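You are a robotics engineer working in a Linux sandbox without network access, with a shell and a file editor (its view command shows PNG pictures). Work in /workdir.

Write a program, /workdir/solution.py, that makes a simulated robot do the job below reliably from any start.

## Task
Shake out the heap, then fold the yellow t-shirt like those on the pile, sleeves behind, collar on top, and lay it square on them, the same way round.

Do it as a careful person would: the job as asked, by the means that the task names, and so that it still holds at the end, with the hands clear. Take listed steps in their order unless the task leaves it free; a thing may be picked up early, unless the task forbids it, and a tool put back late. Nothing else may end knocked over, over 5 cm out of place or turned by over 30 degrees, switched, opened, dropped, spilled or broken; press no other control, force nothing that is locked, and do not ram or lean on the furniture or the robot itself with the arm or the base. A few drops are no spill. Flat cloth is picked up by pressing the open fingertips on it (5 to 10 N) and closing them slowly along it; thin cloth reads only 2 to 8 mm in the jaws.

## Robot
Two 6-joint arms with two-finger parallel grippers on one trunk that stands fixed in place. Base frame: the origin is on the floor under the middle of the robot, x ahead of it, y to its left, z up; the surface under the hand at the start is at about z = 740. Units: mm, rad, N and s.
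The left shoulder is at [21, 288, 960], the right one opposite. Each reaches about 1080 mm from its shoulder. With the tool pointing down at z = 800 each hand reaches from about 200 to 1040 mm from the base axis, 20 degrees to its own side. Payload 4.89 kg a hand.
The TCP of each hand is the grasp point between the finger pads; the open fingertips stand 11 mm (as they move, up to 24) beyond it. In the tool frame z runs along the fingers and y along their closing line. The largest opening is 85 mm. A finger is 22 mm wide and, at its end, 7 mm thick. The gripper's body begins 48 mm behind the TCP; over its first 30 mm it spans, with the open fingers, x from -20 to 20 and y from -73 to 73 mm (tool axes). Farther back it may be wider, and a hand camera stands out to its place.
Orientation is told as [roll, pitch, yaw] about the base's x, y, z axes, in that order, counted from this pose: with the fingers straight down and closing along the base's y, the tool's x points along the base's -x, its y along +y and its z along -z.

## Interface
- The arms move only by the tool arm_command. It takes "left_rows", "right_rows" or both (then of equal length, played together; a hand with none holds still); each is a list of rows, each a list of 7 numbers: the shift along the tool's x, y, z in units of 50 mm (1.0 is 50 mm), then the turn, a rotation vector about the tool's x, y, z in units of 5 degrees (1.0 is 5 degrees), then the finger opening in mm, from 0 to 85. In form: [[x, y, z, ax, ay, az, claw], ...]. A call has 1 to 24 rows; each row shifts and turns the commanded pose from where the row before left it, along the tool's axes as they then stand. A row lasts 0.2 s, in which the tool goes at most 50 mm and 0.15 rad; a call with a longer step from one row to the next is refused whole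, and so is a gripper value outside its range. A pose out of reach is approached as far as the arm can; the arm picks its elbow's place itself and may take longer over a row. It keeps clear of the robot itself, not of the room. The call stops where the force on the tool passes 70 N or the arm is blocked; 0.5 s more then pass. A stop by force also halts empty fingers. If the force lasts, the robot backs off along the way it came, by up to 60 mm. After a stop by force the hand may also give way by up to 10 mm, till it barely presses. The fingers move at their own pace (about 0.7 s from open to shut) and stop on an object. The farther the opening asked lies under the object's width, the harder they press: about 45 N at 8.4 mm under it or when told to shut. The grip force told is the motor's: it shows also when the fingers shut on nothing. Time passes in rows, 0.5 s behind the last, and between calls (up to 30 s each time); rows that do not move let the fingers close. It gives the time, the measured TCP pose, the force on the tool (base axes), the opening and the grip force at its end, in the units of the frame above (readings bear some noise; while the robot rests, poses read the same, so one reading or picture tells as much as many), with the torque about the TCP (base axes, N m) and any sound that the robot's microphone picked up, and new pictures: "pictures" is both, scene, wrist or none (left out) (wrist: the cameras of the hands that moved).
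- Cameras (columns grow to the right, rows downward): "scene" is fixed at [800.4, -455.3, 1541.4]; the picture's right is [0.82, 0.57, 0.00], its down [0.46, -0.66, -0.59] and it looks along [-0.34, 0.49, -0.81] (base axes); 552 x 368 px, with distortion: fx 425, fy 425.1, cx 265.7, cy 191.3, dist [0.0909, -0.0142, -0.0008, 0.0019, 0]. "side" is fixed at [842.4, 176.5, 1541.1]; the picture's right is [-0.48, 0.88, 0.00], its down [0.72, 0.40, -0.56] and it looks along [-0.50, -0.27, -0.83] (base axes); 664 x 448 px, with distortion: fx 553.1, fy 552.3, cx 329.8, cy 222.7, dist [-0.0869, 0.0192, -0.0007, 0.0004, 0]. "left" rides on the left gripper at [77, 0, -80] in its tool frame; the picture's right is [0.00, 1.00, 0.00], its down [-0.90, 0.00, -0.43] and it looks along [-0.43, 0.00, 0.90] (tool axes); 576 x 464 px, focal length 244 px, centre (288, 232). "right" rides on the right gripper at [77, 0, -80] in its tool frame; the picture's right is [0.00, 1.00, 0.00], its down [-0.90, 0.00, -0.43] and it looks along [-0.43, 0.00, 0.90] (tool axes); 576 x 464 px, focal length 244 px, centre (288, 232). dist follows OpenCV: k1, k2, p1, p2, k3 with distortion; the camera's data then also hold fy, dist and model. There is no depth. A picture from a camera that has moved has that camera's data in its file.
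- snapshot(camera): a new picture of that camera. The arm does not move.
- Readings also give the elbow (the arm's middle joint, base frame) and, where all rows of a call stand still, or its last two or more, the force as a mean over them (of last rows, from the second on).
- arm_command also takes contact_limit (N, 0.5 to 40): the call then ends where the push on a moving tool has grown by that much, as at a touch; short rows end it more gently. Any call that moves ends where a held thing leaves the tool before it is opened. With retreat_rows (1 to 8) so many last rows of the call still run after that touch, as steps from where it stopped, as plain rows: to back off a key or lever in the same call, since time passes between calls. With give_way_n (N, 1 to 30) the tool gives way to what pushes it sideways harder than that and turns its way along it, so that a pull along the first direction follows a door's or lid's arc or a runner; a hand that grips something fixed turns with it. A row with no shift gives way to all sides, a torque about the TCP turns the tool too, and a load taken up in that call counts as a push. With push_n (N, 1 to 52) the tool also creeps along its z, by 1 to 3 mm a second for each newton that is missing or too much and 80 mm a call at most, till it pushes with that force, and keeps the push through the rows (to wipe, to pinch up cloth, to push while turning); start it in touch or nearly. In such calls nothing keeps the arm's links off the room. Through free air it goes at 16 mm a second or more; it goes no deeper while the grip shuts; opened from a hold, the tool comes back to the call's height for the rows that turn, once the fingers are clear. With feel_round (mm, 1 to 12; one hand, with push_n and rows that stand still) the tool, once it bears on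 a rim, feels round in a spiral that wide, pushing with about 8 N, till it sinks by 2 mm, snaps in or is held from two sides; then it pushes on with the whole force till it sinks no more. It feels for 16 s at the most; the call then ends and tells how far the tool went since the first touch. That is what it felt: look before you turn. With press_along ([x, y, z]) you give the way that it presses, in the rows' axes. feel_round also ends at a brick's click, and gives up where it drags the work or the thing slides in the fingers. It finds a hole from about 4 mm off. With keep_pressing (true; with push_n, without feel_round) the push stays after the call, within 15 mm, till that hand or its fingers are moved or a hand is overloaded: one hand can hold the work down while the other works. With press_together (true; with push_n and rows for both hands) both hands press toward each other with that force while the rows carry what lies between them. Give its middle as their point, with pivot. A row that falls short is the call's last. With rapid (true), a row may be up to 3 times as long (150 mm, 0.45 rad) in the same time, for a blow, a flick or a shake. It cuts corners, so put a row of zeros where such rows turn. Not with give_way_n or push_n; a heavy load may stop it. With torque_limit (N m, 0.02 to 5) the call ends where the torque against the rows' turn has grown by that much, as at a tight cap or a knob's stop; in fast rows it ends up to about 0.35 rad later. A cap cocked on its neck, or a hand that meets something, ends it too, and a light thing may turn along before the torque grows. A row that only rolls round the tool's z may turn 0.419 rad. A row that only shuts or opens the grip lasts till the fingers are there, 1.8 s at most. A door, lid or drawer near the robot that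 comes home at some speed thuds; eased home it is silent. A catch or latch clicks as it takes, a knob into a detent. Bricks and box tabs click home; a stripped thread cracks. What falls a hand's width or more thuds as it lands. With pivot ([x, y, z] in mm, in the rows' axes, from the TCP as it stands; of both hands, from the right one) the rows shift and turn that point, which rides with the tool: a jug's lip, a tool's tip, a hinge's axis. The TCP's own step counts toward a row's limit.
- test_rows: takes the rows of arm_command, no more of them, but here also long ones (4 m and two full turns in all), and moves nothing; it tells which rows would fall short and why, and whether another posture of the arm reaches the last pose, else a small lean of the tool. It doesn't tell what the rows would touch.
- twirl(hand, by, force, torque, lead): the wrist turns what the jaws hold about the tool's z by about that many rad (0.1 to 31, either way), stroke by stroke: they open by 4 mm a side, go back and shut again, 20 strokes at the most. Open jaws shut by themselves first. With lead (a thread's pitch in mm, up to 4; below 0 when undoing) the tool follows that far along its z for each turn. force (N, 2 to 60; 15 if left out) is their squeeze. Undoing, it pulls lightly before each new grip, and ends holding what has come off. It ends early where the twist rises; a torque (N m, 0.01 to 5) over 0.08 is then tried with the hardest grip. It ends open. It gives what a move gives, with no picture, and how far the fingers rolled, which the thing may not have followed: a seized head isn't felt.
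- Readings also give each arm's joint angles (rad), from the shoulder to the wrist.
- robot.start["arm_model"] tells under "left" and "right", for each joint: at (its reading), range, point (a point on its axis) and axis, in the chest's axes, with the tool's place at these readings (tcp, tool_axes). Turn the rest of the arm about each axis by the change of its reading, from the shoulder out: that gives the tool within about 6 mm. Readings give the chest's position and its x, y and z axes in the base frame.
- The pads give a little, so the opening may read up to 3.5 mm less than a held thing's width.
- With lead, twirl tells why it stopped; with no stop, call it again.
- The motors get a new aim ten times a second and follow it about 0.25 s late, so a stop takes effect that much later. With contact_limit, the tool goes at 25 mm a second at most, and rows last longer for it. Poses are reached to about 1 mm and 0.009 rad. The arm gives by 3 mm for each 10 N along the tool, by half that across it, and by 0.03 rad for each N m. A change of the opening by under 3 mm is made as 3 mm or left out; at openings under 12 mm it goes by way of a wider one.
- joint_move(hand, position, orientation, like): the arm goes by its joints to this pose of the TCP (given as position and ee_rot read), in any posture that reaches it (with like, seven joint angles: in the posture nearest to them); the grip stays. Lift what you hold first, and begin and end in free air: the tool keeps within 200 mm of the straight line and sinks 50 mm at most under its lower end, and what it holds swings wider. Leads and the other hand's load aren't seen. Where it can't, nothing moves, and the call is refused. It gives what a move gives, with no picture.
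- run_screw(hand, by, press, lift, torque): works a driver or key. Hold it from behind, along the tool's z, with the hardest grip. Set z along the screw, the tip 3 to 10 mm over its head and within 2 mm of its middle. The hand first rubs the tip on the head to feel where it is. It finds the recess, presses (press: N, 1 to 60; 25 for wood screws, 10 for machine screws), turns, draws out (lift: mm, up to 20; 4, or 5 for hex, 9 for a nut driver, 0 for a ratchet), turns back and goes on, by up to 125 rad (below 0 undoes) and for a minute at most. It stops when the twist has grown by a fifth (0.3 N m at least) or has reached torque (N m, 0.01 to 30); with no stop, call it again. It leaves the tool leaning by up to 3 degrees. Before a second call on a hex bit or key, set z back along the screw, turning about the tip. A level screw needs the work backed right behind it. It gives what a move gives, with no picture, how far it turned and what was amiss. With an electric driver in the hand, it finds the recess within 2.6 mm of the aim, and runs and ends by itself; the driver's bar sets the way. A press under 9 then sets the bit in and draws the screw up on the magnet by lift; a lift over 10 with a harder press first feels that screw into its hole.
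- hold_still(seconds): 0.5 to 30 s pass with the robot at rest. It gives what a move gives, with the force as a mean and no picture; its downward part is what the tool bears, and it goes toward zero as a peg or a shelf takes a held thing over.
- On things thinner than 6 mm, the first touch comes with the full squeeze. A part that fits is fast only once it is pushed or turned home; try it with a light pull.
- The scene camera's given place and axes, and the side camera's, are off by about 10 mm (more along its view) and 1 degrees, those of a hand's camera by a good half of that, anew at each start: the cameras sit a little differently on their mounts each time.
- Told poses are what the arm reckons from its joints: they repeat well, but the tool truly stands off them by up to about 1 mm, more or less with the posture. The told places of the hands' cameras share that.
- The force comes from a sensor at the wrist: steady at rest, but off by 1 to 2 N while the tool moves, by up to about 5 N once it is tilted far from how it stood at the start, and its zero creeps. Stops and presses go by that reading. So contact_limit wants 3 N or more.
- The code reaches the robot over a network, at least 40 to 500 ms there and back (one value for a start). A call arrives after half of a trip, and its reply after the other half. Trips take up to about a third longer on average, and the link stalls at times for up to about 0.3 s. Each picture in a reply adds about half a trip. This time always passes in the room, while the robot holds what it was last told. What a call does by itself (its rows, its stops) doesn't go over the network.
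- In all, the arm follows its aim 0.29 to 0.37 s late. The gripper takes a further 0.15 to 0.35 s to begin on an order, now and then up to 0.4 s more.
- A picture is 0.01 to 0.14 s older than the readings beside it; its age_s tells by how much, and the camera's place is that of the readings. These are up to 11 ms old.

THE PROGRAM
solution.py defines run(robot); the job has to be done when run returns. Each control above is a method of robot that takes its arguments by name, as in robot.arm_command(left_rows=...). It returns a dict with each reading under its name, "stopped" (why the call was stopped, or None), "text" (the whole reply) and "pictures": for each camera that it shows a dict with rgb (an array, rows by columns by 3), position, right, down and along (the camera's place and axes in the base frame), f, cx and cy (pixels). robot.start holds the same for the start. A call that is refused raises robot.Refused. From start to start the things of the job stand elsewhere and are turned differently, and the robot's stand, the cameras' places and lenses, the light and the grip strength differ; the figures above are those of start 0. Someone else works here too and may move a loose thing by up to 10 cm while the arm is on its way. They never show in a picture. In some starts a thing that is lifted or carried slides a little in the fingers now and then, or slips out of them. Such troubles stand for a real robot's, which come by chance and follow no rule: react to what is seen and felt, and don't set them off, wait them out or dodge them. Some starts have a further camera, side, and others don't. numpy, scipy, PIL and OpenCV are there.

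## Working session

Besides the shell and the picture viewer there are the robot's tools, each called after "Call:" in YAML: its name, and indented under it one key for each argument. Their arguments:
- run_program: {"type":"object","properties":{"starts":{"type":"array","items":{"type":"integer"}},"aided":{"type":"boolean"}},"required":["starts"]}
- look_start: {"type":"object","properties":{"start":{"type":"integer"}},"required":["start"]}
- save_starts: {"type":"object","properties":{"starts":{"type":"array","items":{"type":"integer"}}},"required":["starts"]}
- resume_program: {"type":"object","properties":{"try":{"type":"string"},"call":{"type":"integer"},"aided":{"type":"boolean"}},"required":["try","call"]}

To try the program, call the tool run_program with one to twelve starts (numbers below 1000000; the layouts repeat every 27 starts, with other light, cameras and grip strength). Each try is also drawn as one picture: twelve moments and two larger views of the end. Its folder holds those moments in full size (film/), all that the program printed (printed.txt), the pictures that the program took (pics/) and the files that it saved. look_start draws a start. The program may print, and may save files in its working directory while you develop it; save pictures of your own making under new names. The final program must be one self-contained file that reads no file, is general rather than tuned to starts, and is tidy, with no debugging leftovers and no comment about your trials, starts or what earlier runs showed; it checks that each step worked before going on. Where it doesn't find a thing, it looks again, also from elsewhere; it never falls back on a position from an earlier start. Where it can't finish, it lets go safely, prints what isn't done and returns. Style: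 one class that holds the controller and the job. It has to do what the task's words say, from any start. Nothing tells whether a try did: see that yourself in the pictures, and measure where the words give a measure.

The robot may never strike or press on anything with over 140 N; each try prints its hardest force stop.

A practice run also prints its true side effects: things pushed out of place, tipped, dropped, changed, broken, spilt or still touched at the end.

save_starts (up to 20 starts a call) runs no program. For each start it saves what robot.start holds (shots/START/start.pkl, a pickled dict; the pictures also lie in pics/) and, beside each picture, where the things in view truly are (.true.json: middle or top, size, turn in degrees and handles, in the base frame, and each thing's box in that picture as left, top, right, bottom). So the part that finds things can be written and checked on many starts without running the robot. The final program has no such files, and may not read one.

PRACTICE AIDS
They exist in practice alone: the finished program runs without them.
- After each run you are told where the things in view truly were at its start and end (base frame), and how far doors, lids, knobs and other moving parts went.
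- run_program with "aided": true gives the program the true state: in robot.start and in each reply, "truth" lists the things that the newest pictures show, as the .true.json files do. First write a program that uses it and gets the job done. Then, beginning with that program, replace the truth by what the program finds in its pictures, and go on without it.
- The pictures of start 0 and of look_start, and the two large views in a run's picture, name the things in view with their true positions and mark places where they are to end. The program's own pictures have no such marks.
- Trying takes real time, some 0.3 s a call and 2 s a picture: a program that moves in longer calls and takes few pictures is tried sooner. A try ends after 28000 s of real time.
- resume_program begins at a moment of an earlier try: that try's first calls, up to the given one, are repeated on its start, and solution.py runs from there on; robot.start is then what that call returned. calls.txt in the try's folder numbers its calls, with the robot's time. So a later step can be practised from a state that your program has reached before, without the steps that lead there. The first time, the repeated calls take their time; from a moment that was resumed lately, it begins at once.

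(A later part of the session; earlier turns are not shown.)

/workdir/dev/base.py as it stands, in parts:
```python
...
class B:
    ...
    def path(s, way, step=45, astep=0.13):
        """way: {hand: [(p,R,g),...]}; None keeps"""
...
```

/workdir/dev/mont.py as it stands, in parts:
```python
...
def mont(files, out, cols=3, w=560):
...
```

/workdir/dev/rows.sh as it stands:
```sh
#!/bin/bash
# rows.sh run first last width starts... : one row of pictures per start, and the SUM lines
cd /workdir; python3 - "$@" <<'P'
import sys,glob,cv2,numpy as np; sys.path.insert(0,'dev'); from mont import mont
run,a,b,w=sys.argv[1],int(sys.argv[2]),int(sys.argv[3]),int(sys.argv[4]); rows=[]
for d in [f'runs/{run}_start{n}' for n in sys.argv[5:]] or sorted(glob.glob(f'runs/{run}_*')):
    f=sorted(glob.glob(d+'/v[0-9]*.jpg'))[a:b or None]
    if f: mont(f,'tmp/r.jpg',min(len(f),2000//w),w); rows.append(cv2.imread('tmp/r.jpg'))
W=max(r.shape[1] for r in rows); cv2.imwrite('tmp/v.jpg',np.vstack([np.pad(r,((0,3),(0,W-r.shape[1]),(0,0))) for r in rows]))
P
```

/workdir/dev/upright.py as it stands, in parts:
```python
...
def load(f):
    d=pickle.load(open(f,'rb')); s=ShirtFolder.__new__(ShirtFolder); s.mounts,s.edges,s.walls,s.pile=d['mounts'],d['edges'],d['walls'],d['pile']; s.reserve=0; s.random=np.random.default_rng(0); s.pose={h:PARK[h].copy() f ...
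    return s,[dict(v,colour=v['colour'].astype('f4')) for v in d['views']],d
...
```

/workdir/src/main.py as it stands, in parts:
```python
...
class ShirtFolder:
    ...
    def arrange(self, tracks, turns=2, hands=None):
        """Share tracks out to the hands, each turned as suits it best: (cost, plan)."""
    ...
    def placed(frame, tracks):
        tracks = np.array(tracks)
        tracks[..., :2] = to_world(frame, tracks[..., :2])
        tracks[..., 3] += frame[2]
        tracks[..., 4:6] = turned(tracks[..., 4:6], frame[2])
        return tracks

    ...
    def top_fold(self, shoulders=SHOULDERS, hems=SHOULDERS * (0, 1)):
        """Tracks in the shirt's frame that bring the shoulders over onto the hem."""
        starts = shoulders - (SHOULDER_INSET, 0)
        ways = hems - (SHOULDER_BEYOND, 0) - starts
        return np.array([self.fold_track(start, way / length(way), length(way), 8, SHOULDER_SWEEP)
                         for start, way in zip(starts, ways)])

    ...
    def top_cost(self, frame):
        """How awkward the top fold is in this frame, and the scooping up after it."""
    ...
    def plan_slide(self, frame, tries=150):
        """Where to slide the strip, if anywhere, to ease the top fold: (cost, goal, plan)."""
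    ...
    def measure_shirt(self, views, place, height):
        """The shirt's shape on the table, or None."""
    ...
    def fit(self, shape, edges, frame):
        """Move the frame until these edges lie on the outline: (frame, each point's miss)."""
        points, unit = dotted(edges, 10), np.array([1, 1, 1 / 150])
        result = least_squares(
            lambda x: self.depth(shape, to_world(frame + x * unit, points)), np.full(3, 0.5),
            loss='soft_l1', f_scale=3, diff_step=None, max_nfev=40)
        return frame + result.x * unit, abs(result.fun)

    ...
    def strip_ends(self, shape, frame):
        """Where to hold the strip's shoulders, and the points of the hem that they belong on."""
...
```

View /workdir/tmp/v1.jpg

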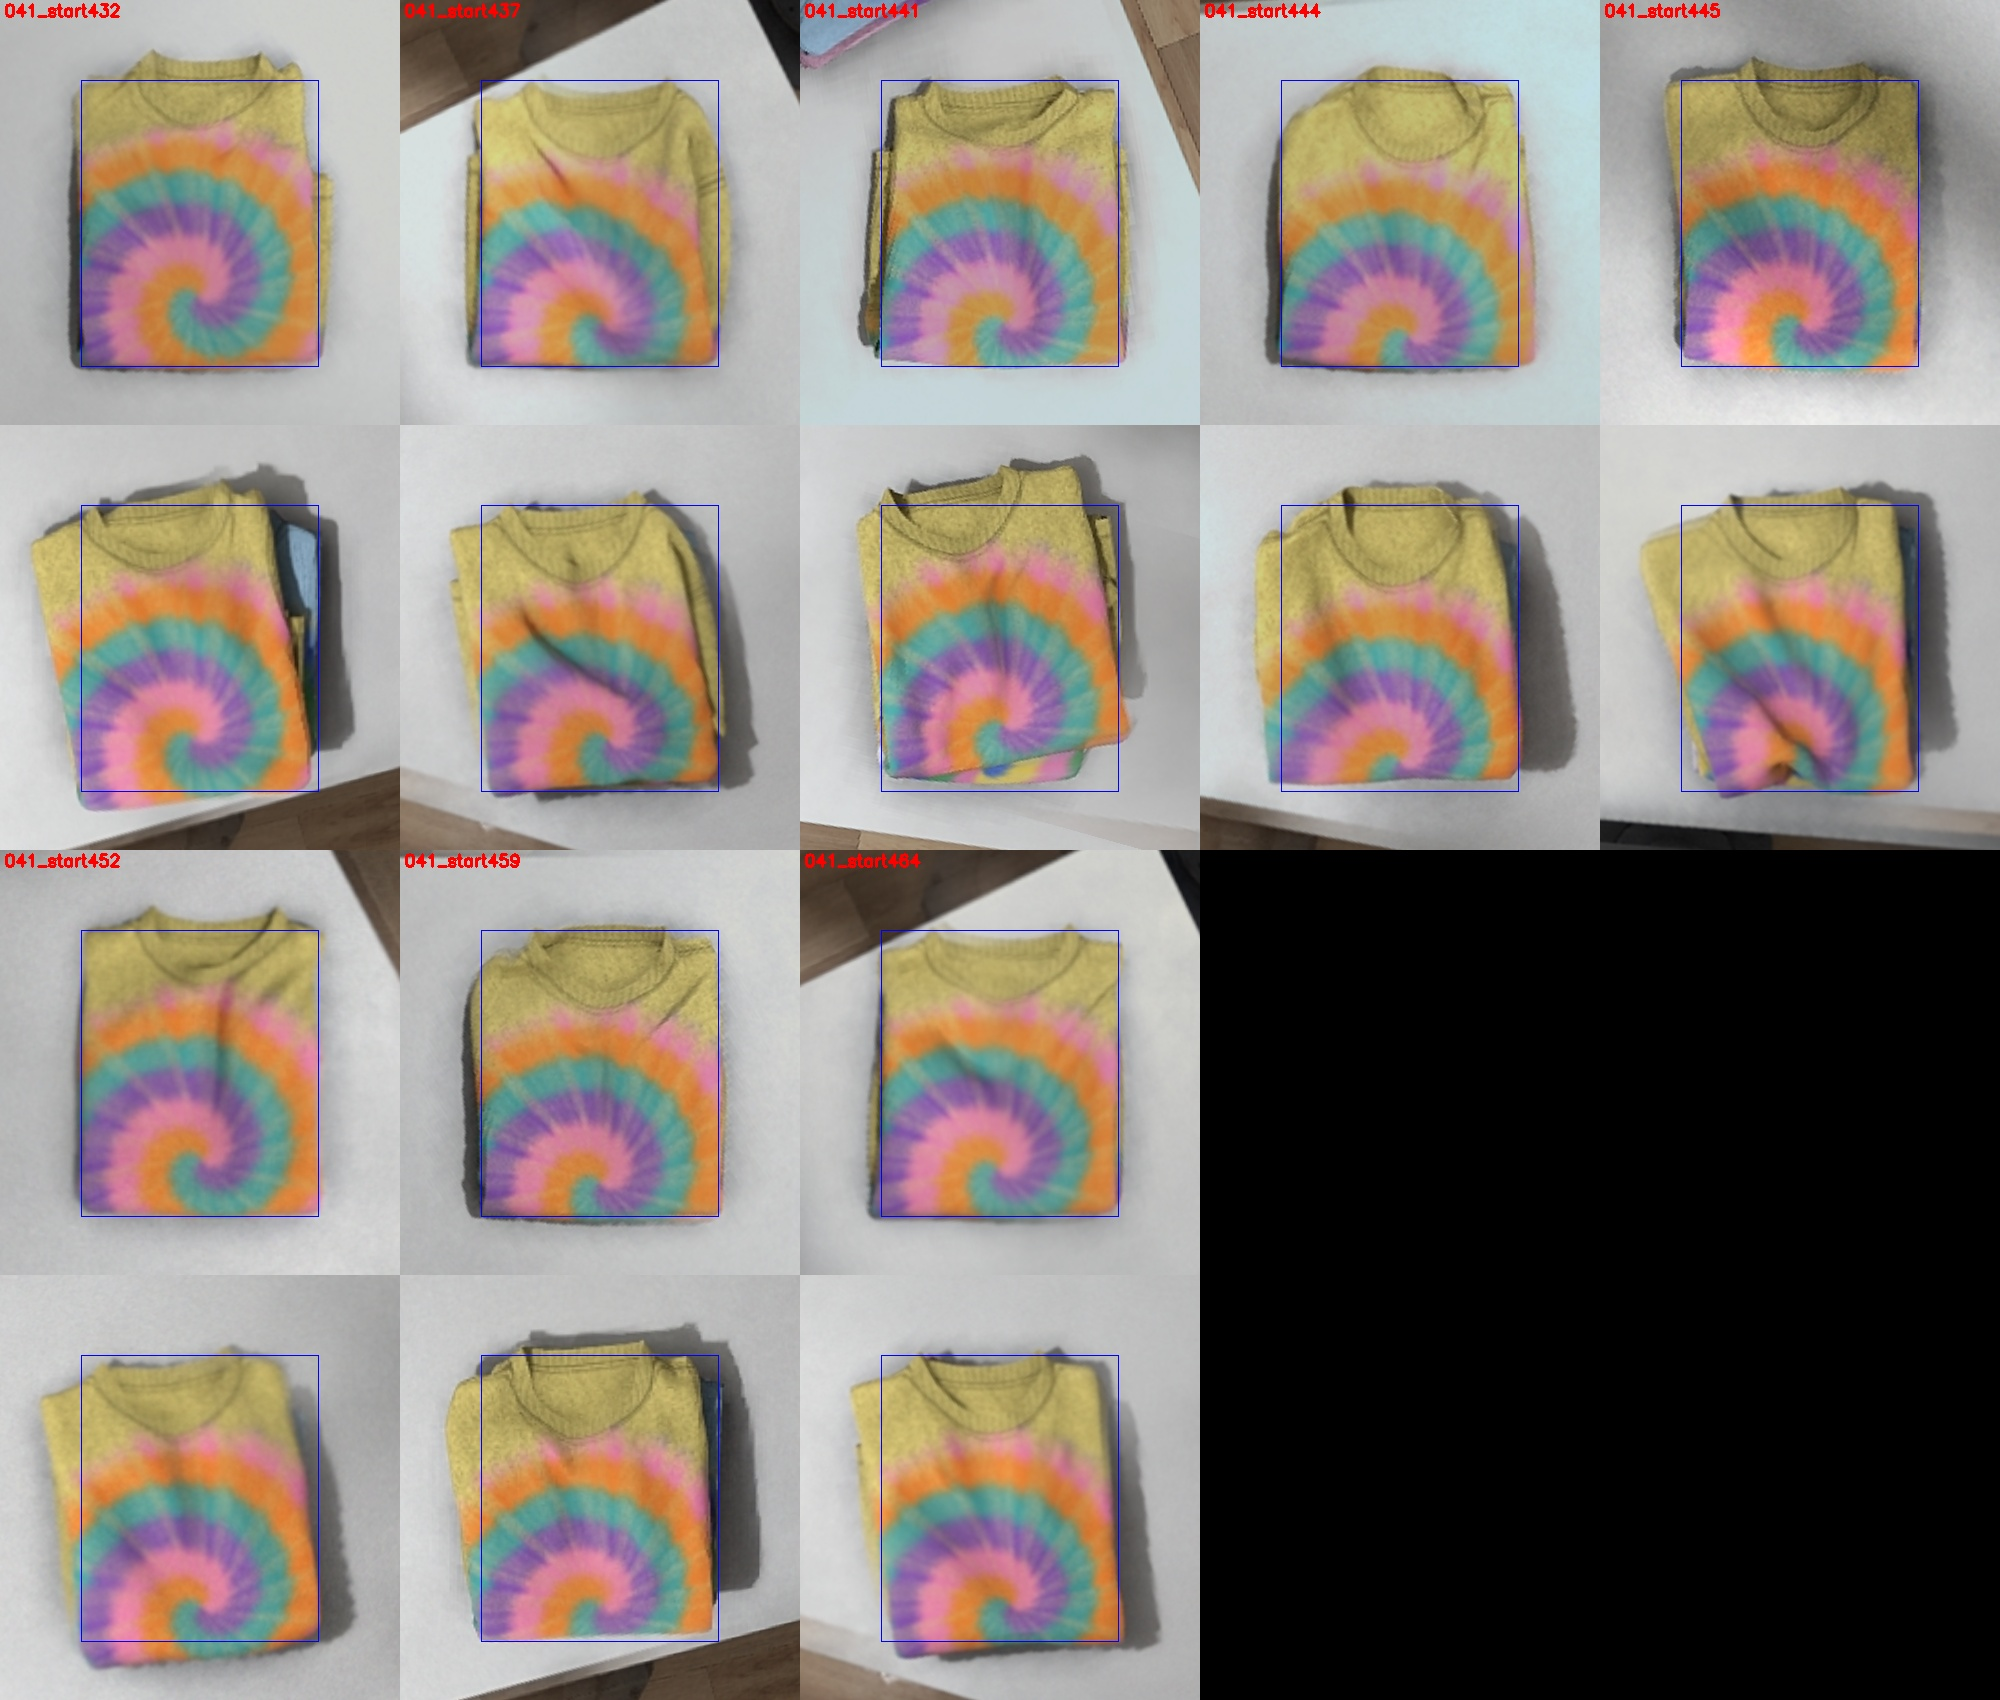

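View /workdir/tmp/v.jpg

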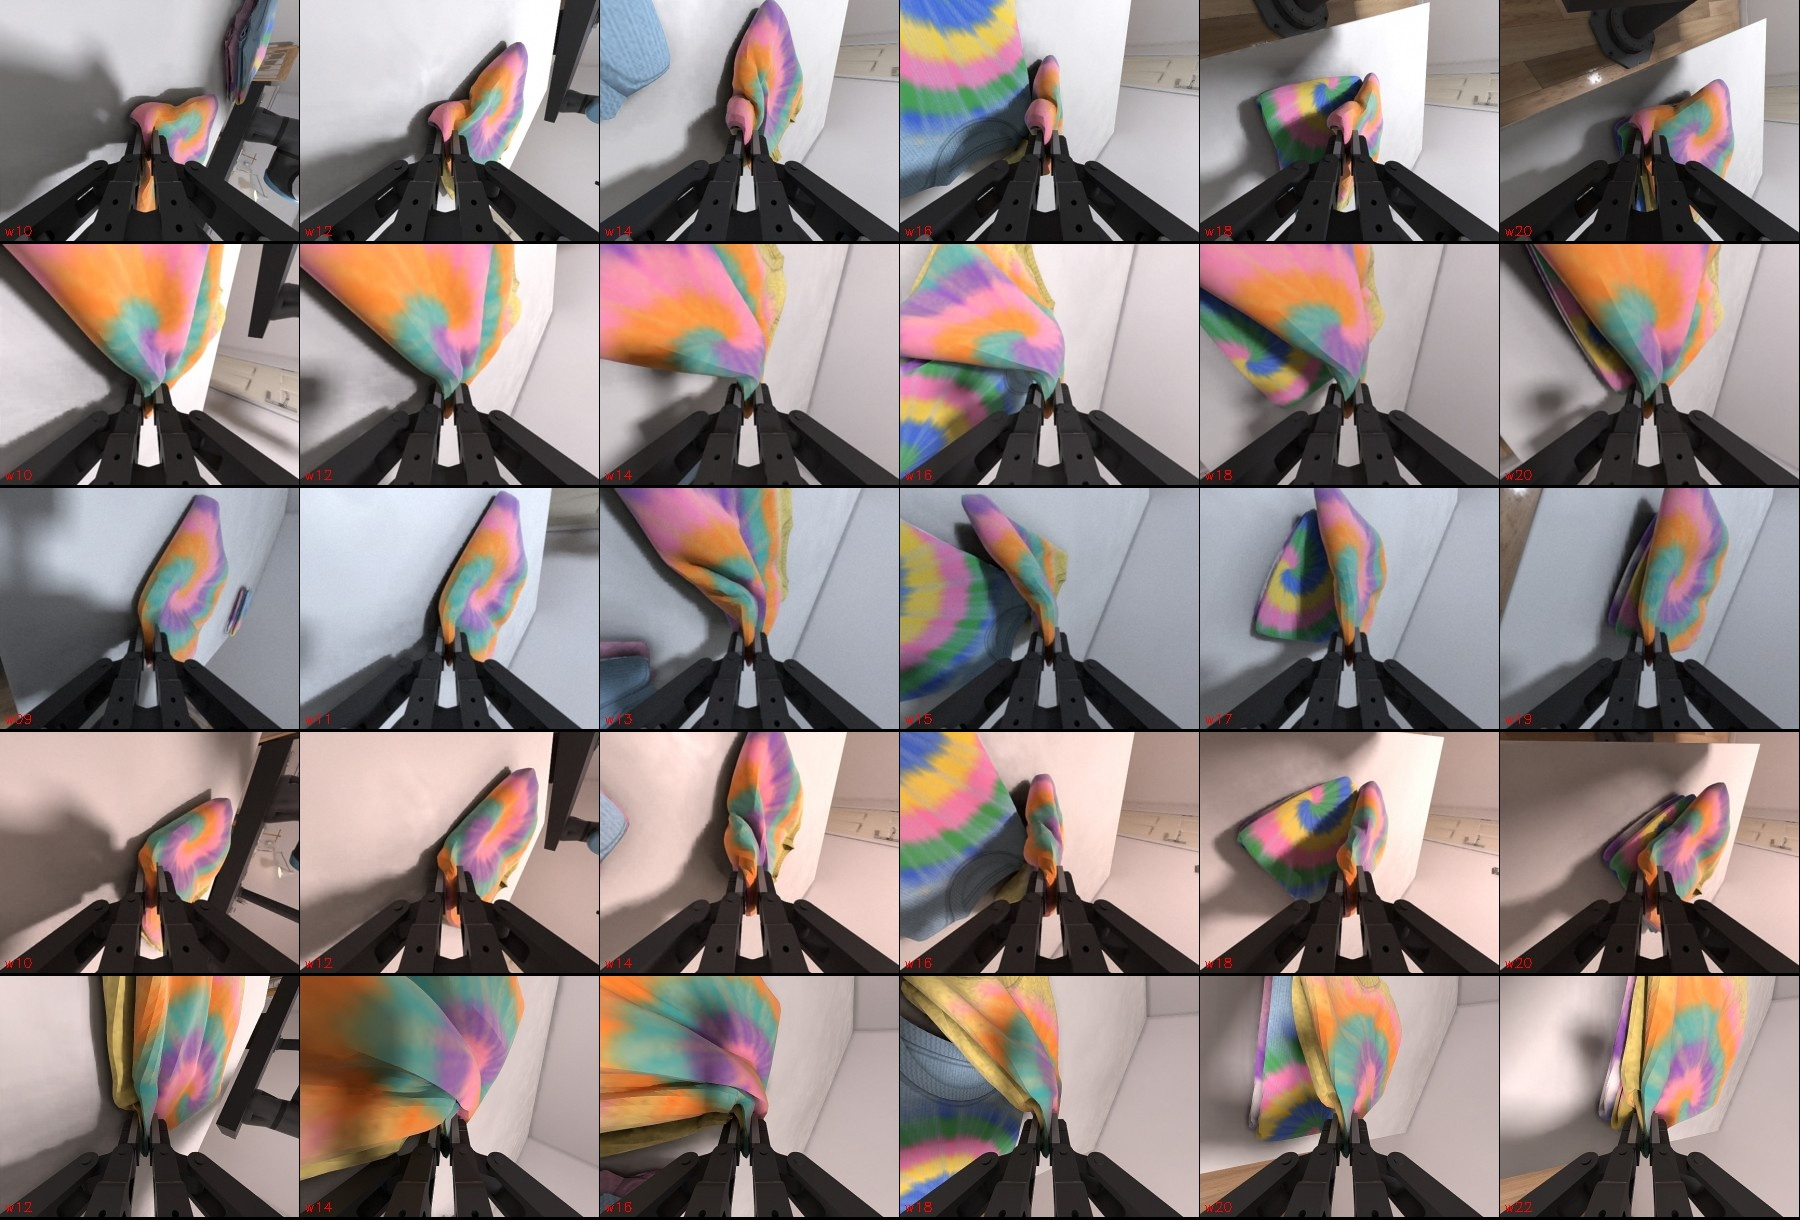

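```bash
cd /workdir; dev/rows.sh 041 2 0 280 434 436 450 453; for n in 434 436 450 453; do echo == $n; grep -v "^#" runs/041_start$n/log.txt | grep -v "^>" | grep -v "^   T" | cut -c1-150 | awk '/fit 4/{last=$0; next} {if(last&&/body|fold/)print last; last=""; print}' | tail -32; done
```

```text
== 434
< pinch True
< set_down True
< find_hem [503.2 484.3  -0.2]
   fit 4 [502.2 479.3 -10.1] 4.3 22.0
< body_lies_flat False
< ([np.True_], False, False) (array([610., 500., 270.]), np.float64(13.2))
< pinch True
< set_down True
< find_hem [666.8 246.    1.7]
   fit 4 [669.1 245.9  98. ] 5.2 22.7
< body_lies_flat False
< ([np.False_], True, True) (array([785., 350., 150.]), np.float64(37.1))
< pinch True
< set_down True
< find_hem [803.7 336.1   2.5]
   fit 4 [806.1 338.7 140.4] 4.8 18.4
< body_lies_flat True
< ([np.False_], True, True) None
< ([False, True], True, False) None
< ([np.False_], False, False) (array([610., 500., 270.]), np.float64(12.6))
< pinch True
< set_down True
< find_hem [565.8 203.3   1.5]
   fit 4 [569.  203.1  84. ] 4.1 10.3
< body_lies_flat True
< pinch True
< set_down True
   fit 3 [561.5 198.7  83.3] 1.4 9.1
< pinch True
< set_down True
   fit 3 [571.7 197.6  86.3] 2.0 7.5
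END real 2607
== 436
SUM variant V0
pile (array([ 963.3, -431.3]), np.float64(33.7), array([220.1, 187.4]), np.float64(774.0)) edges [ 976.2 -364.3 -186.2 2621.8]
< find_hem None
< ([False, True], False, False) (array([860., -25., 220.]), np.float64(12.0))
< pinch True
< set_down True
< find_hem [ 731.1 -240.3    0.9]
   fit 4 [ 730.5 -240.7   52. ] 4.8 33.5
< body_lies_flat False
< ([np.False_], True, True) (array([ 635., -300.,   60.]), np.float64(34.0))
< pinch True
< set_down True
< find_hem [ 636.1 -299.8    1. ]
   fit 4 [ 636.  -299.8   58.5] 2.3 7.3
< body_lies_flat True
< pinch True
< set_down True
   fit 3 [ 625.4 -293.8   57.5] 2.0 7.4
< pinch True
< set_down True
   fit 3 [ 638.1 -306.7   60.7] 1.5 8.9
< pinch True
< set_down True
   fit 3 [ 637.1 -305.4   59.6] 1.6 8.2
END real 1212
== 450
pile (array([899.1, 322.6]), np.float64(91.1), array([224.6, 188.2]), np.float64(770.0)) edges [2530.   932.5 -262.5 -132.5]
< find_hem None
< ([False, True], False, False) (array([510., 500., 270.]), np.float64(7.2))
< pinch True
< set_down True
< find_hem [536.2 244.2   1.6]
   fit 4 [535.6 243.6  92.7] 6.3 50.8
< body_lies_flat False
< ([np.False_], True, True) (array([735., 400., 170.]), np.float64(28.6))
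< pinch True
< set_down True
< find_hem [787.8 294.8   3.2]
   fit 4 [787.7 295.6 179.3] 9.4 50.3
< body_lies_flat False
< ([np.False_], True, True) None
< ([False, True], True, False) None
< ([np.False_], False, False) (array([510., 500., 270.]), np.float64(5.5))
< pinch True
< set_down True
< find_hem [481.4 185.1   1.5]
   fit 4 [484.3 184.9  86.8] 5.0 14.5
< body_lies_flat False
< ([np.False_], True, True) (array([735., 400., 170.]), np.float64(28.5))
< pinch True
< set_down True
< find_hem [743.1 399.2   3. ]
   fit 4 [743.6 403.8 173.5] 4.5 12.2
< body_lies_flat True
< ([np.False_], True, True) (array([735., 400., 170.]), np.float64(30.1))
< pinch True
< set_down True
END real 2408
== 453
pile (array([941.1, 301. ]), np.float64(105.5), array([224.2, 188. ]), np.float64(770.0)) edges [2560.   927.5 -312.5 -132.5]
< find_hem None
< ([False, True], False, False) (array([560., 500., 270.]), np.float64(7.6))
< pinch True
< set_down True
< find_hem [604.6 264.1   1.7]
   fit 4 [604.3 263.5  95.2] 5.3 43.0
< body_lies_flat False
< ([np.False_], True, True) (array([760., 375., 180.]), np.float64(29.4))
< pinch True
< set_down True
< find_hem [791.8 378.2   3.3]
   fit 4 [792.  377.9 187.9] 2.2 7.3
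< body_lies_flat True
< ([np.False_], True, True) None
< ([False, True], True, False) None
< ([np.False_], False, False) (array([560., 500., 270.]), np.float64(7.0))
< pinch True
< set_down True
< find_hem [559.8 200.7   1.6]
   fit 4 [562.  200.9  92.9] 3.2 8.8
< body_lies_flat False
< ([np.False_], True, True) (array([760., 375., 180.]), np.float64(29.4))
< pinch True
< set_down True
< find_hem [783.1 370.8   3.2]
   fit 4 [782.8 374.5 184.4] 4.0 10.1
< body_lies_flat True
< ([np.False_], True, True) (array([760., 375., 180.]), np.float64(33.4))
< pinch True
< set_down True
END real 2170
```

View /workdir/tmp/v.jpg

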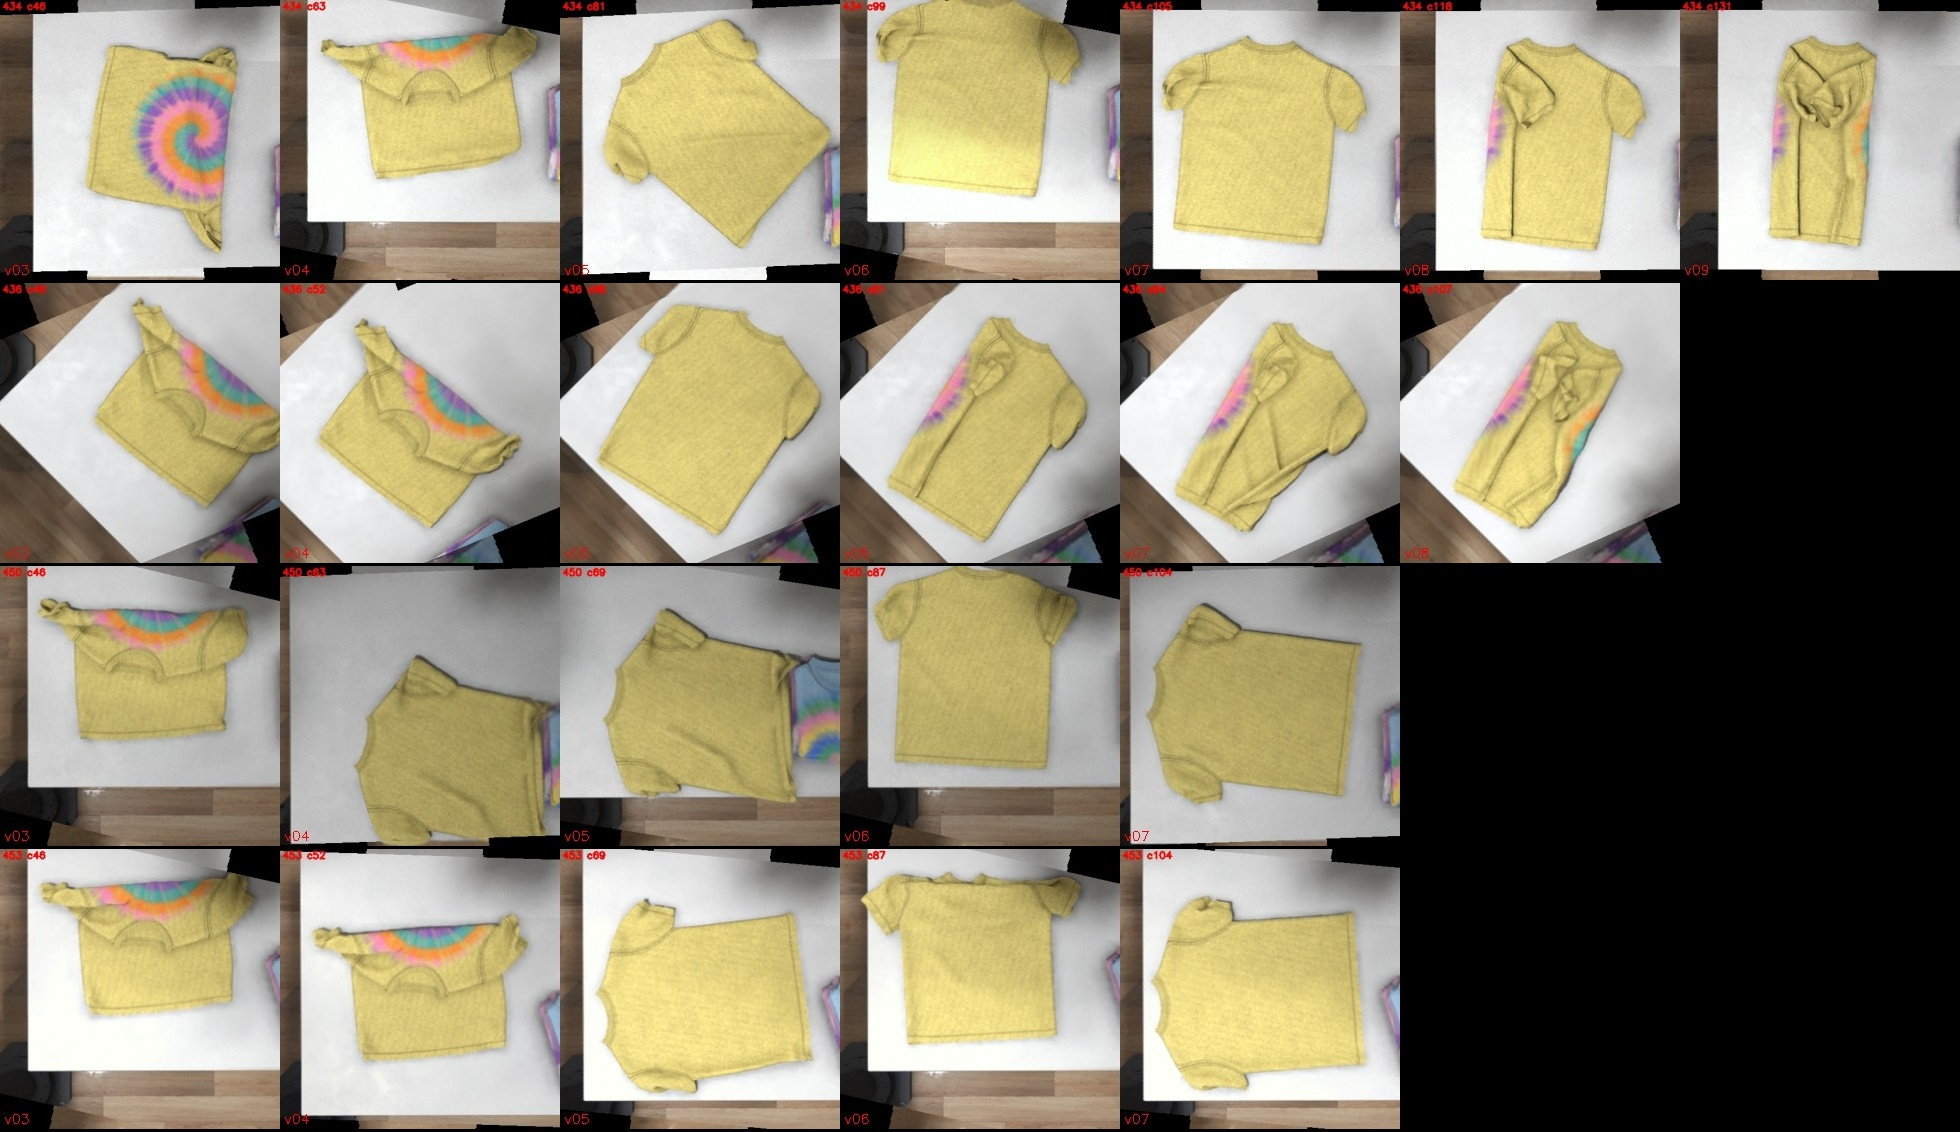

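```bash
cd /workdir; sed -n '/^#4[6-9]/,/^#6[0-3]/p' runs/041_start450/log.txt | cut -c1-200 | head -24; echo; grep -A16 "760., 375., 180" runs/041_start453/log.txt | head -18 | cut -c1-200; cat > tmp/d2.py <<'E'
import sys; sys.path.insert(0,'/workdir/dev')
from upright import *
np.set_printoptions(precision=1,suppress=True,linewidth=200)
for f,fr in (('runs/041_start436/v08.pkl',(637.1,-305.4,59.6)),('runs/041_start434/v09.pkl',(571.7,197.6,86.3))):
    s,views,d=load(f); fr=np.array(fr)/(1,1,57.3); shape=s.measure_shirt(views,d['place'],4); half=s.pile['size'][1]/2
    fr=s.fit(shape,[[(370, half), (0, half), (0, -half), (370, -half)]],fr)[0]
    e=s.strip_ends(shape,fr); print(fr,e,s.top_cost(fr),s.arrange(s.placed(fr,s.top_fold(*e)))[0],s.plan_slide(fr)[:2],s.plan_slide(fr,2000)[:2])
E
python3 tmp/d2.py
```

```text
#47 t=131 real=23 n=14 l [678, 255, 904] g=36.3 F=1 r [399, 240, 905] g=35.9 F=0 rapid 
#48 t=133 real=6 n=5 l [677, 255, 768] g=36.3 F=1 r [398, 240, 770] g=35.9 F=0 
#49 t=136 real=25 n=4 l [677, 255, 765] g=2.0 F=7 r [399, 240, 766] g=2.0 F=7 push_n 
< pinch True
#50 t=142 real=45 n=24 l [328, 596, 1226] g=2.0 F=2 r [254, 325, 1220] g=1.6 F=1 
#51 t=144 real=19 n=2 l [292, 621, 1227] g=2.0 F=2 r [248, 339, 1219] g=1.6 F=2 
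#52 t=148 real=37 n=18 l [292, 621, 1227] g=2.0 F=2 r [248, 339, 1219] g=1.6 F=1 rapid 
> set_down (after call 53)
#54 t=156 real=57 n=18 l [754, 539, 773] g=2.0 F=2 r [696, 256, 771] g=1.6 F=1 
#55 t=157 real=18 n=1 l [754, 539, 773] g=21.8 F=2 r [696, 256, 771] g=21.4 F=0 
#56 t=159 real=18 n=4 l [788, 533, 770] g=21.8 F=1 r [737, 247, 768] g=21.8 F=6 
#57 t=161 real=21 n=4 l [789, 534, 903] g=21.8 F=1 r [731, 251, 898] g=21.4 F=0 
< set_down True
#58 t=165 real=26 n=16 l [550, 372, 1135] g=84.6 F=1 r [429, -558, 1086] g=85.0 F=0 rapid 
#61 t=170 real=3 n=12 l [546, 493, 1134] g=84.6 F=1 r [430, -561, 1085] g=85.0 F=0 rapid 

< ([np.False_], True, True) (array([760., 375., 180.]), np.float64(29.4))
> shake_and_lay (after call 52)
> pinch (after call 52)
#53 t=129 real=18 n=14 l [742, 280, 904] g=36.3 F=0 r [466, 254, 906] g=36.3 F=1 rapid 
#54 t=131 real=5 n=5 l [742, 279, 768] g=36.3 F=0 r [466, 254, 772] g=36.3 F=1 
#55 t=134 real=19 n=4 l [742, 280, 766] g=1.9 F=7 r [467, 256, 767] g=1.9 F=7 push_n 
< pinch True
#56 t=139 real=48 n=24 l [326, 501, 1221] g=1.9 F=0 r [290, 231, 1223] g=1.5 F=1 
#57 t=141 real=8 n=2 l [286, 513, 1220] g=1.9 F=0 r [279, 237, 1223] g=1.5 F=1 
#58 t=144 real=29 n=12 l [286, 513, 1221] g=1.5 F=1 r [280, 237, 1223] g=1.5 F=1 rapid 
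> set_down (after call 59)
#60 t=151 real=49 n=17 l [753, 514, 771] g=1.5 F=1 r [741, 228, 771] g=1.5 F=1 
#61 t=154 real=29 n=1 l [752, 514, 771] g=21.8 F=1 r [741, 228, 771] g=21.5 F=1 
#62 t=156 real=23 n=4 l [788, 514, 769] g=21.5 F=0 r [782, 229, 769] g=23.3 F=7 
#63 t=157 real=17 n=4 l [788, 515, 902] g=21.5 F=0 r [778, 229, 895] g=21.5 F=1 
< set_down True
#64 t=161 real=4 n=15 l [563, 316, 1133] g=84.7 F=1 r [430, -559, 1085] g=84.7 F=1 rapid 
--
[ 638.3 -305.7    1. ] [array([[428.3,  70.3],
       [421.1, -68.1]]), array([[  0. ,  70.1],
       [  1.6, -68.2]])] 11.930560627825258 inf (np.float64(11.930560627825258), array([ 638.3, -305.7,    1. ])) (np.float64(11.930560627825258), array([ 638.3, -305.7,    1. ]))
[572.7 196.9   1.5] [array([[420.3,  75.1],
       [418.8, -81. ]]), array([[  2.9,  76.8],
       [  0.2, -79.2]])] inf inf (inf, array([572.7, 196.9,   1.5])) (inf, array([572.7, 196.9,   1.5]))
```

```bash
cd /workdir; grep "^   T" runs/041_start450/log.txt | cut -c1-200; grep -n "blue\|pile" runs/041_start450/log.txt | head; cat runs/041_start450/printed.txt | tail -5; python3 - <<'E'
import sys,glob; sys.path.insert(0,'dev'); from mont import mont
mont(sorted(glob.glob('runs/041_start450/film/*'))[3:9],'tmp/v.jpg',3,600)
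E
```

```text
   T [[510, 546, 742], [492, 476, 741], [377, 464, 741], [577, 490, 741], [429, 398, 748]] box [[395, 404], [604, 495], [575, 539], [361, 469]] 857.0 0.2
   T [[510, 546, 742], [492, 476, 741], [377, 464, 741], [577, 490, 741], [429, 398, 748]] box [[395, 404], [604, 495], [575, 539], [361, 469]] 857.0 0.2
   T [[691, 257, 752], [380, 239, 747], [308, 522, 753], [720, 440, 741], [496, 378, 746]] box [[691, 257], [730, 511], [298, 529], [380, 239]] 775.0 0.63
   T [[806, 422, 782], [817, 126, 748], [507, 161, 747], [523, 503, 764], [427, 352, 742]] box [[817, 126], [816, 424], [532, 533], [455, 153]] 782.0 0.83
   T [[806, 422, 782], [817, 126, 748], [507, 161, 747], [523, 503, 764], [427, 352, 742]] box [[817, 126], [816, 424], [532, 533], [455, 153]] 782.0 0.83
   T [[648, 175, 750], [325, 190, 742], [310, 511, 749], [688, 540, 759], [515, 598, 742]] box [[648, 175], [706, 532], [322, 558], [325, 190]] 765.0 0.94
   T [[764, 561, 749], [721, 237, 742], [406, 255, 747], [400, 615, 763], [321, 457, 742]] box [[721, 237], [764, 561], [413, 643], [350, 261]] 767.0 0.95
9:pile (array([899.1, 322.6]), np.float64(91.1), array([224.6, 188.2]), np.float64(770.0)) edges [2530.   932.5 -262.5 -132.5]
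Not done: the shirt would not lie flat
```

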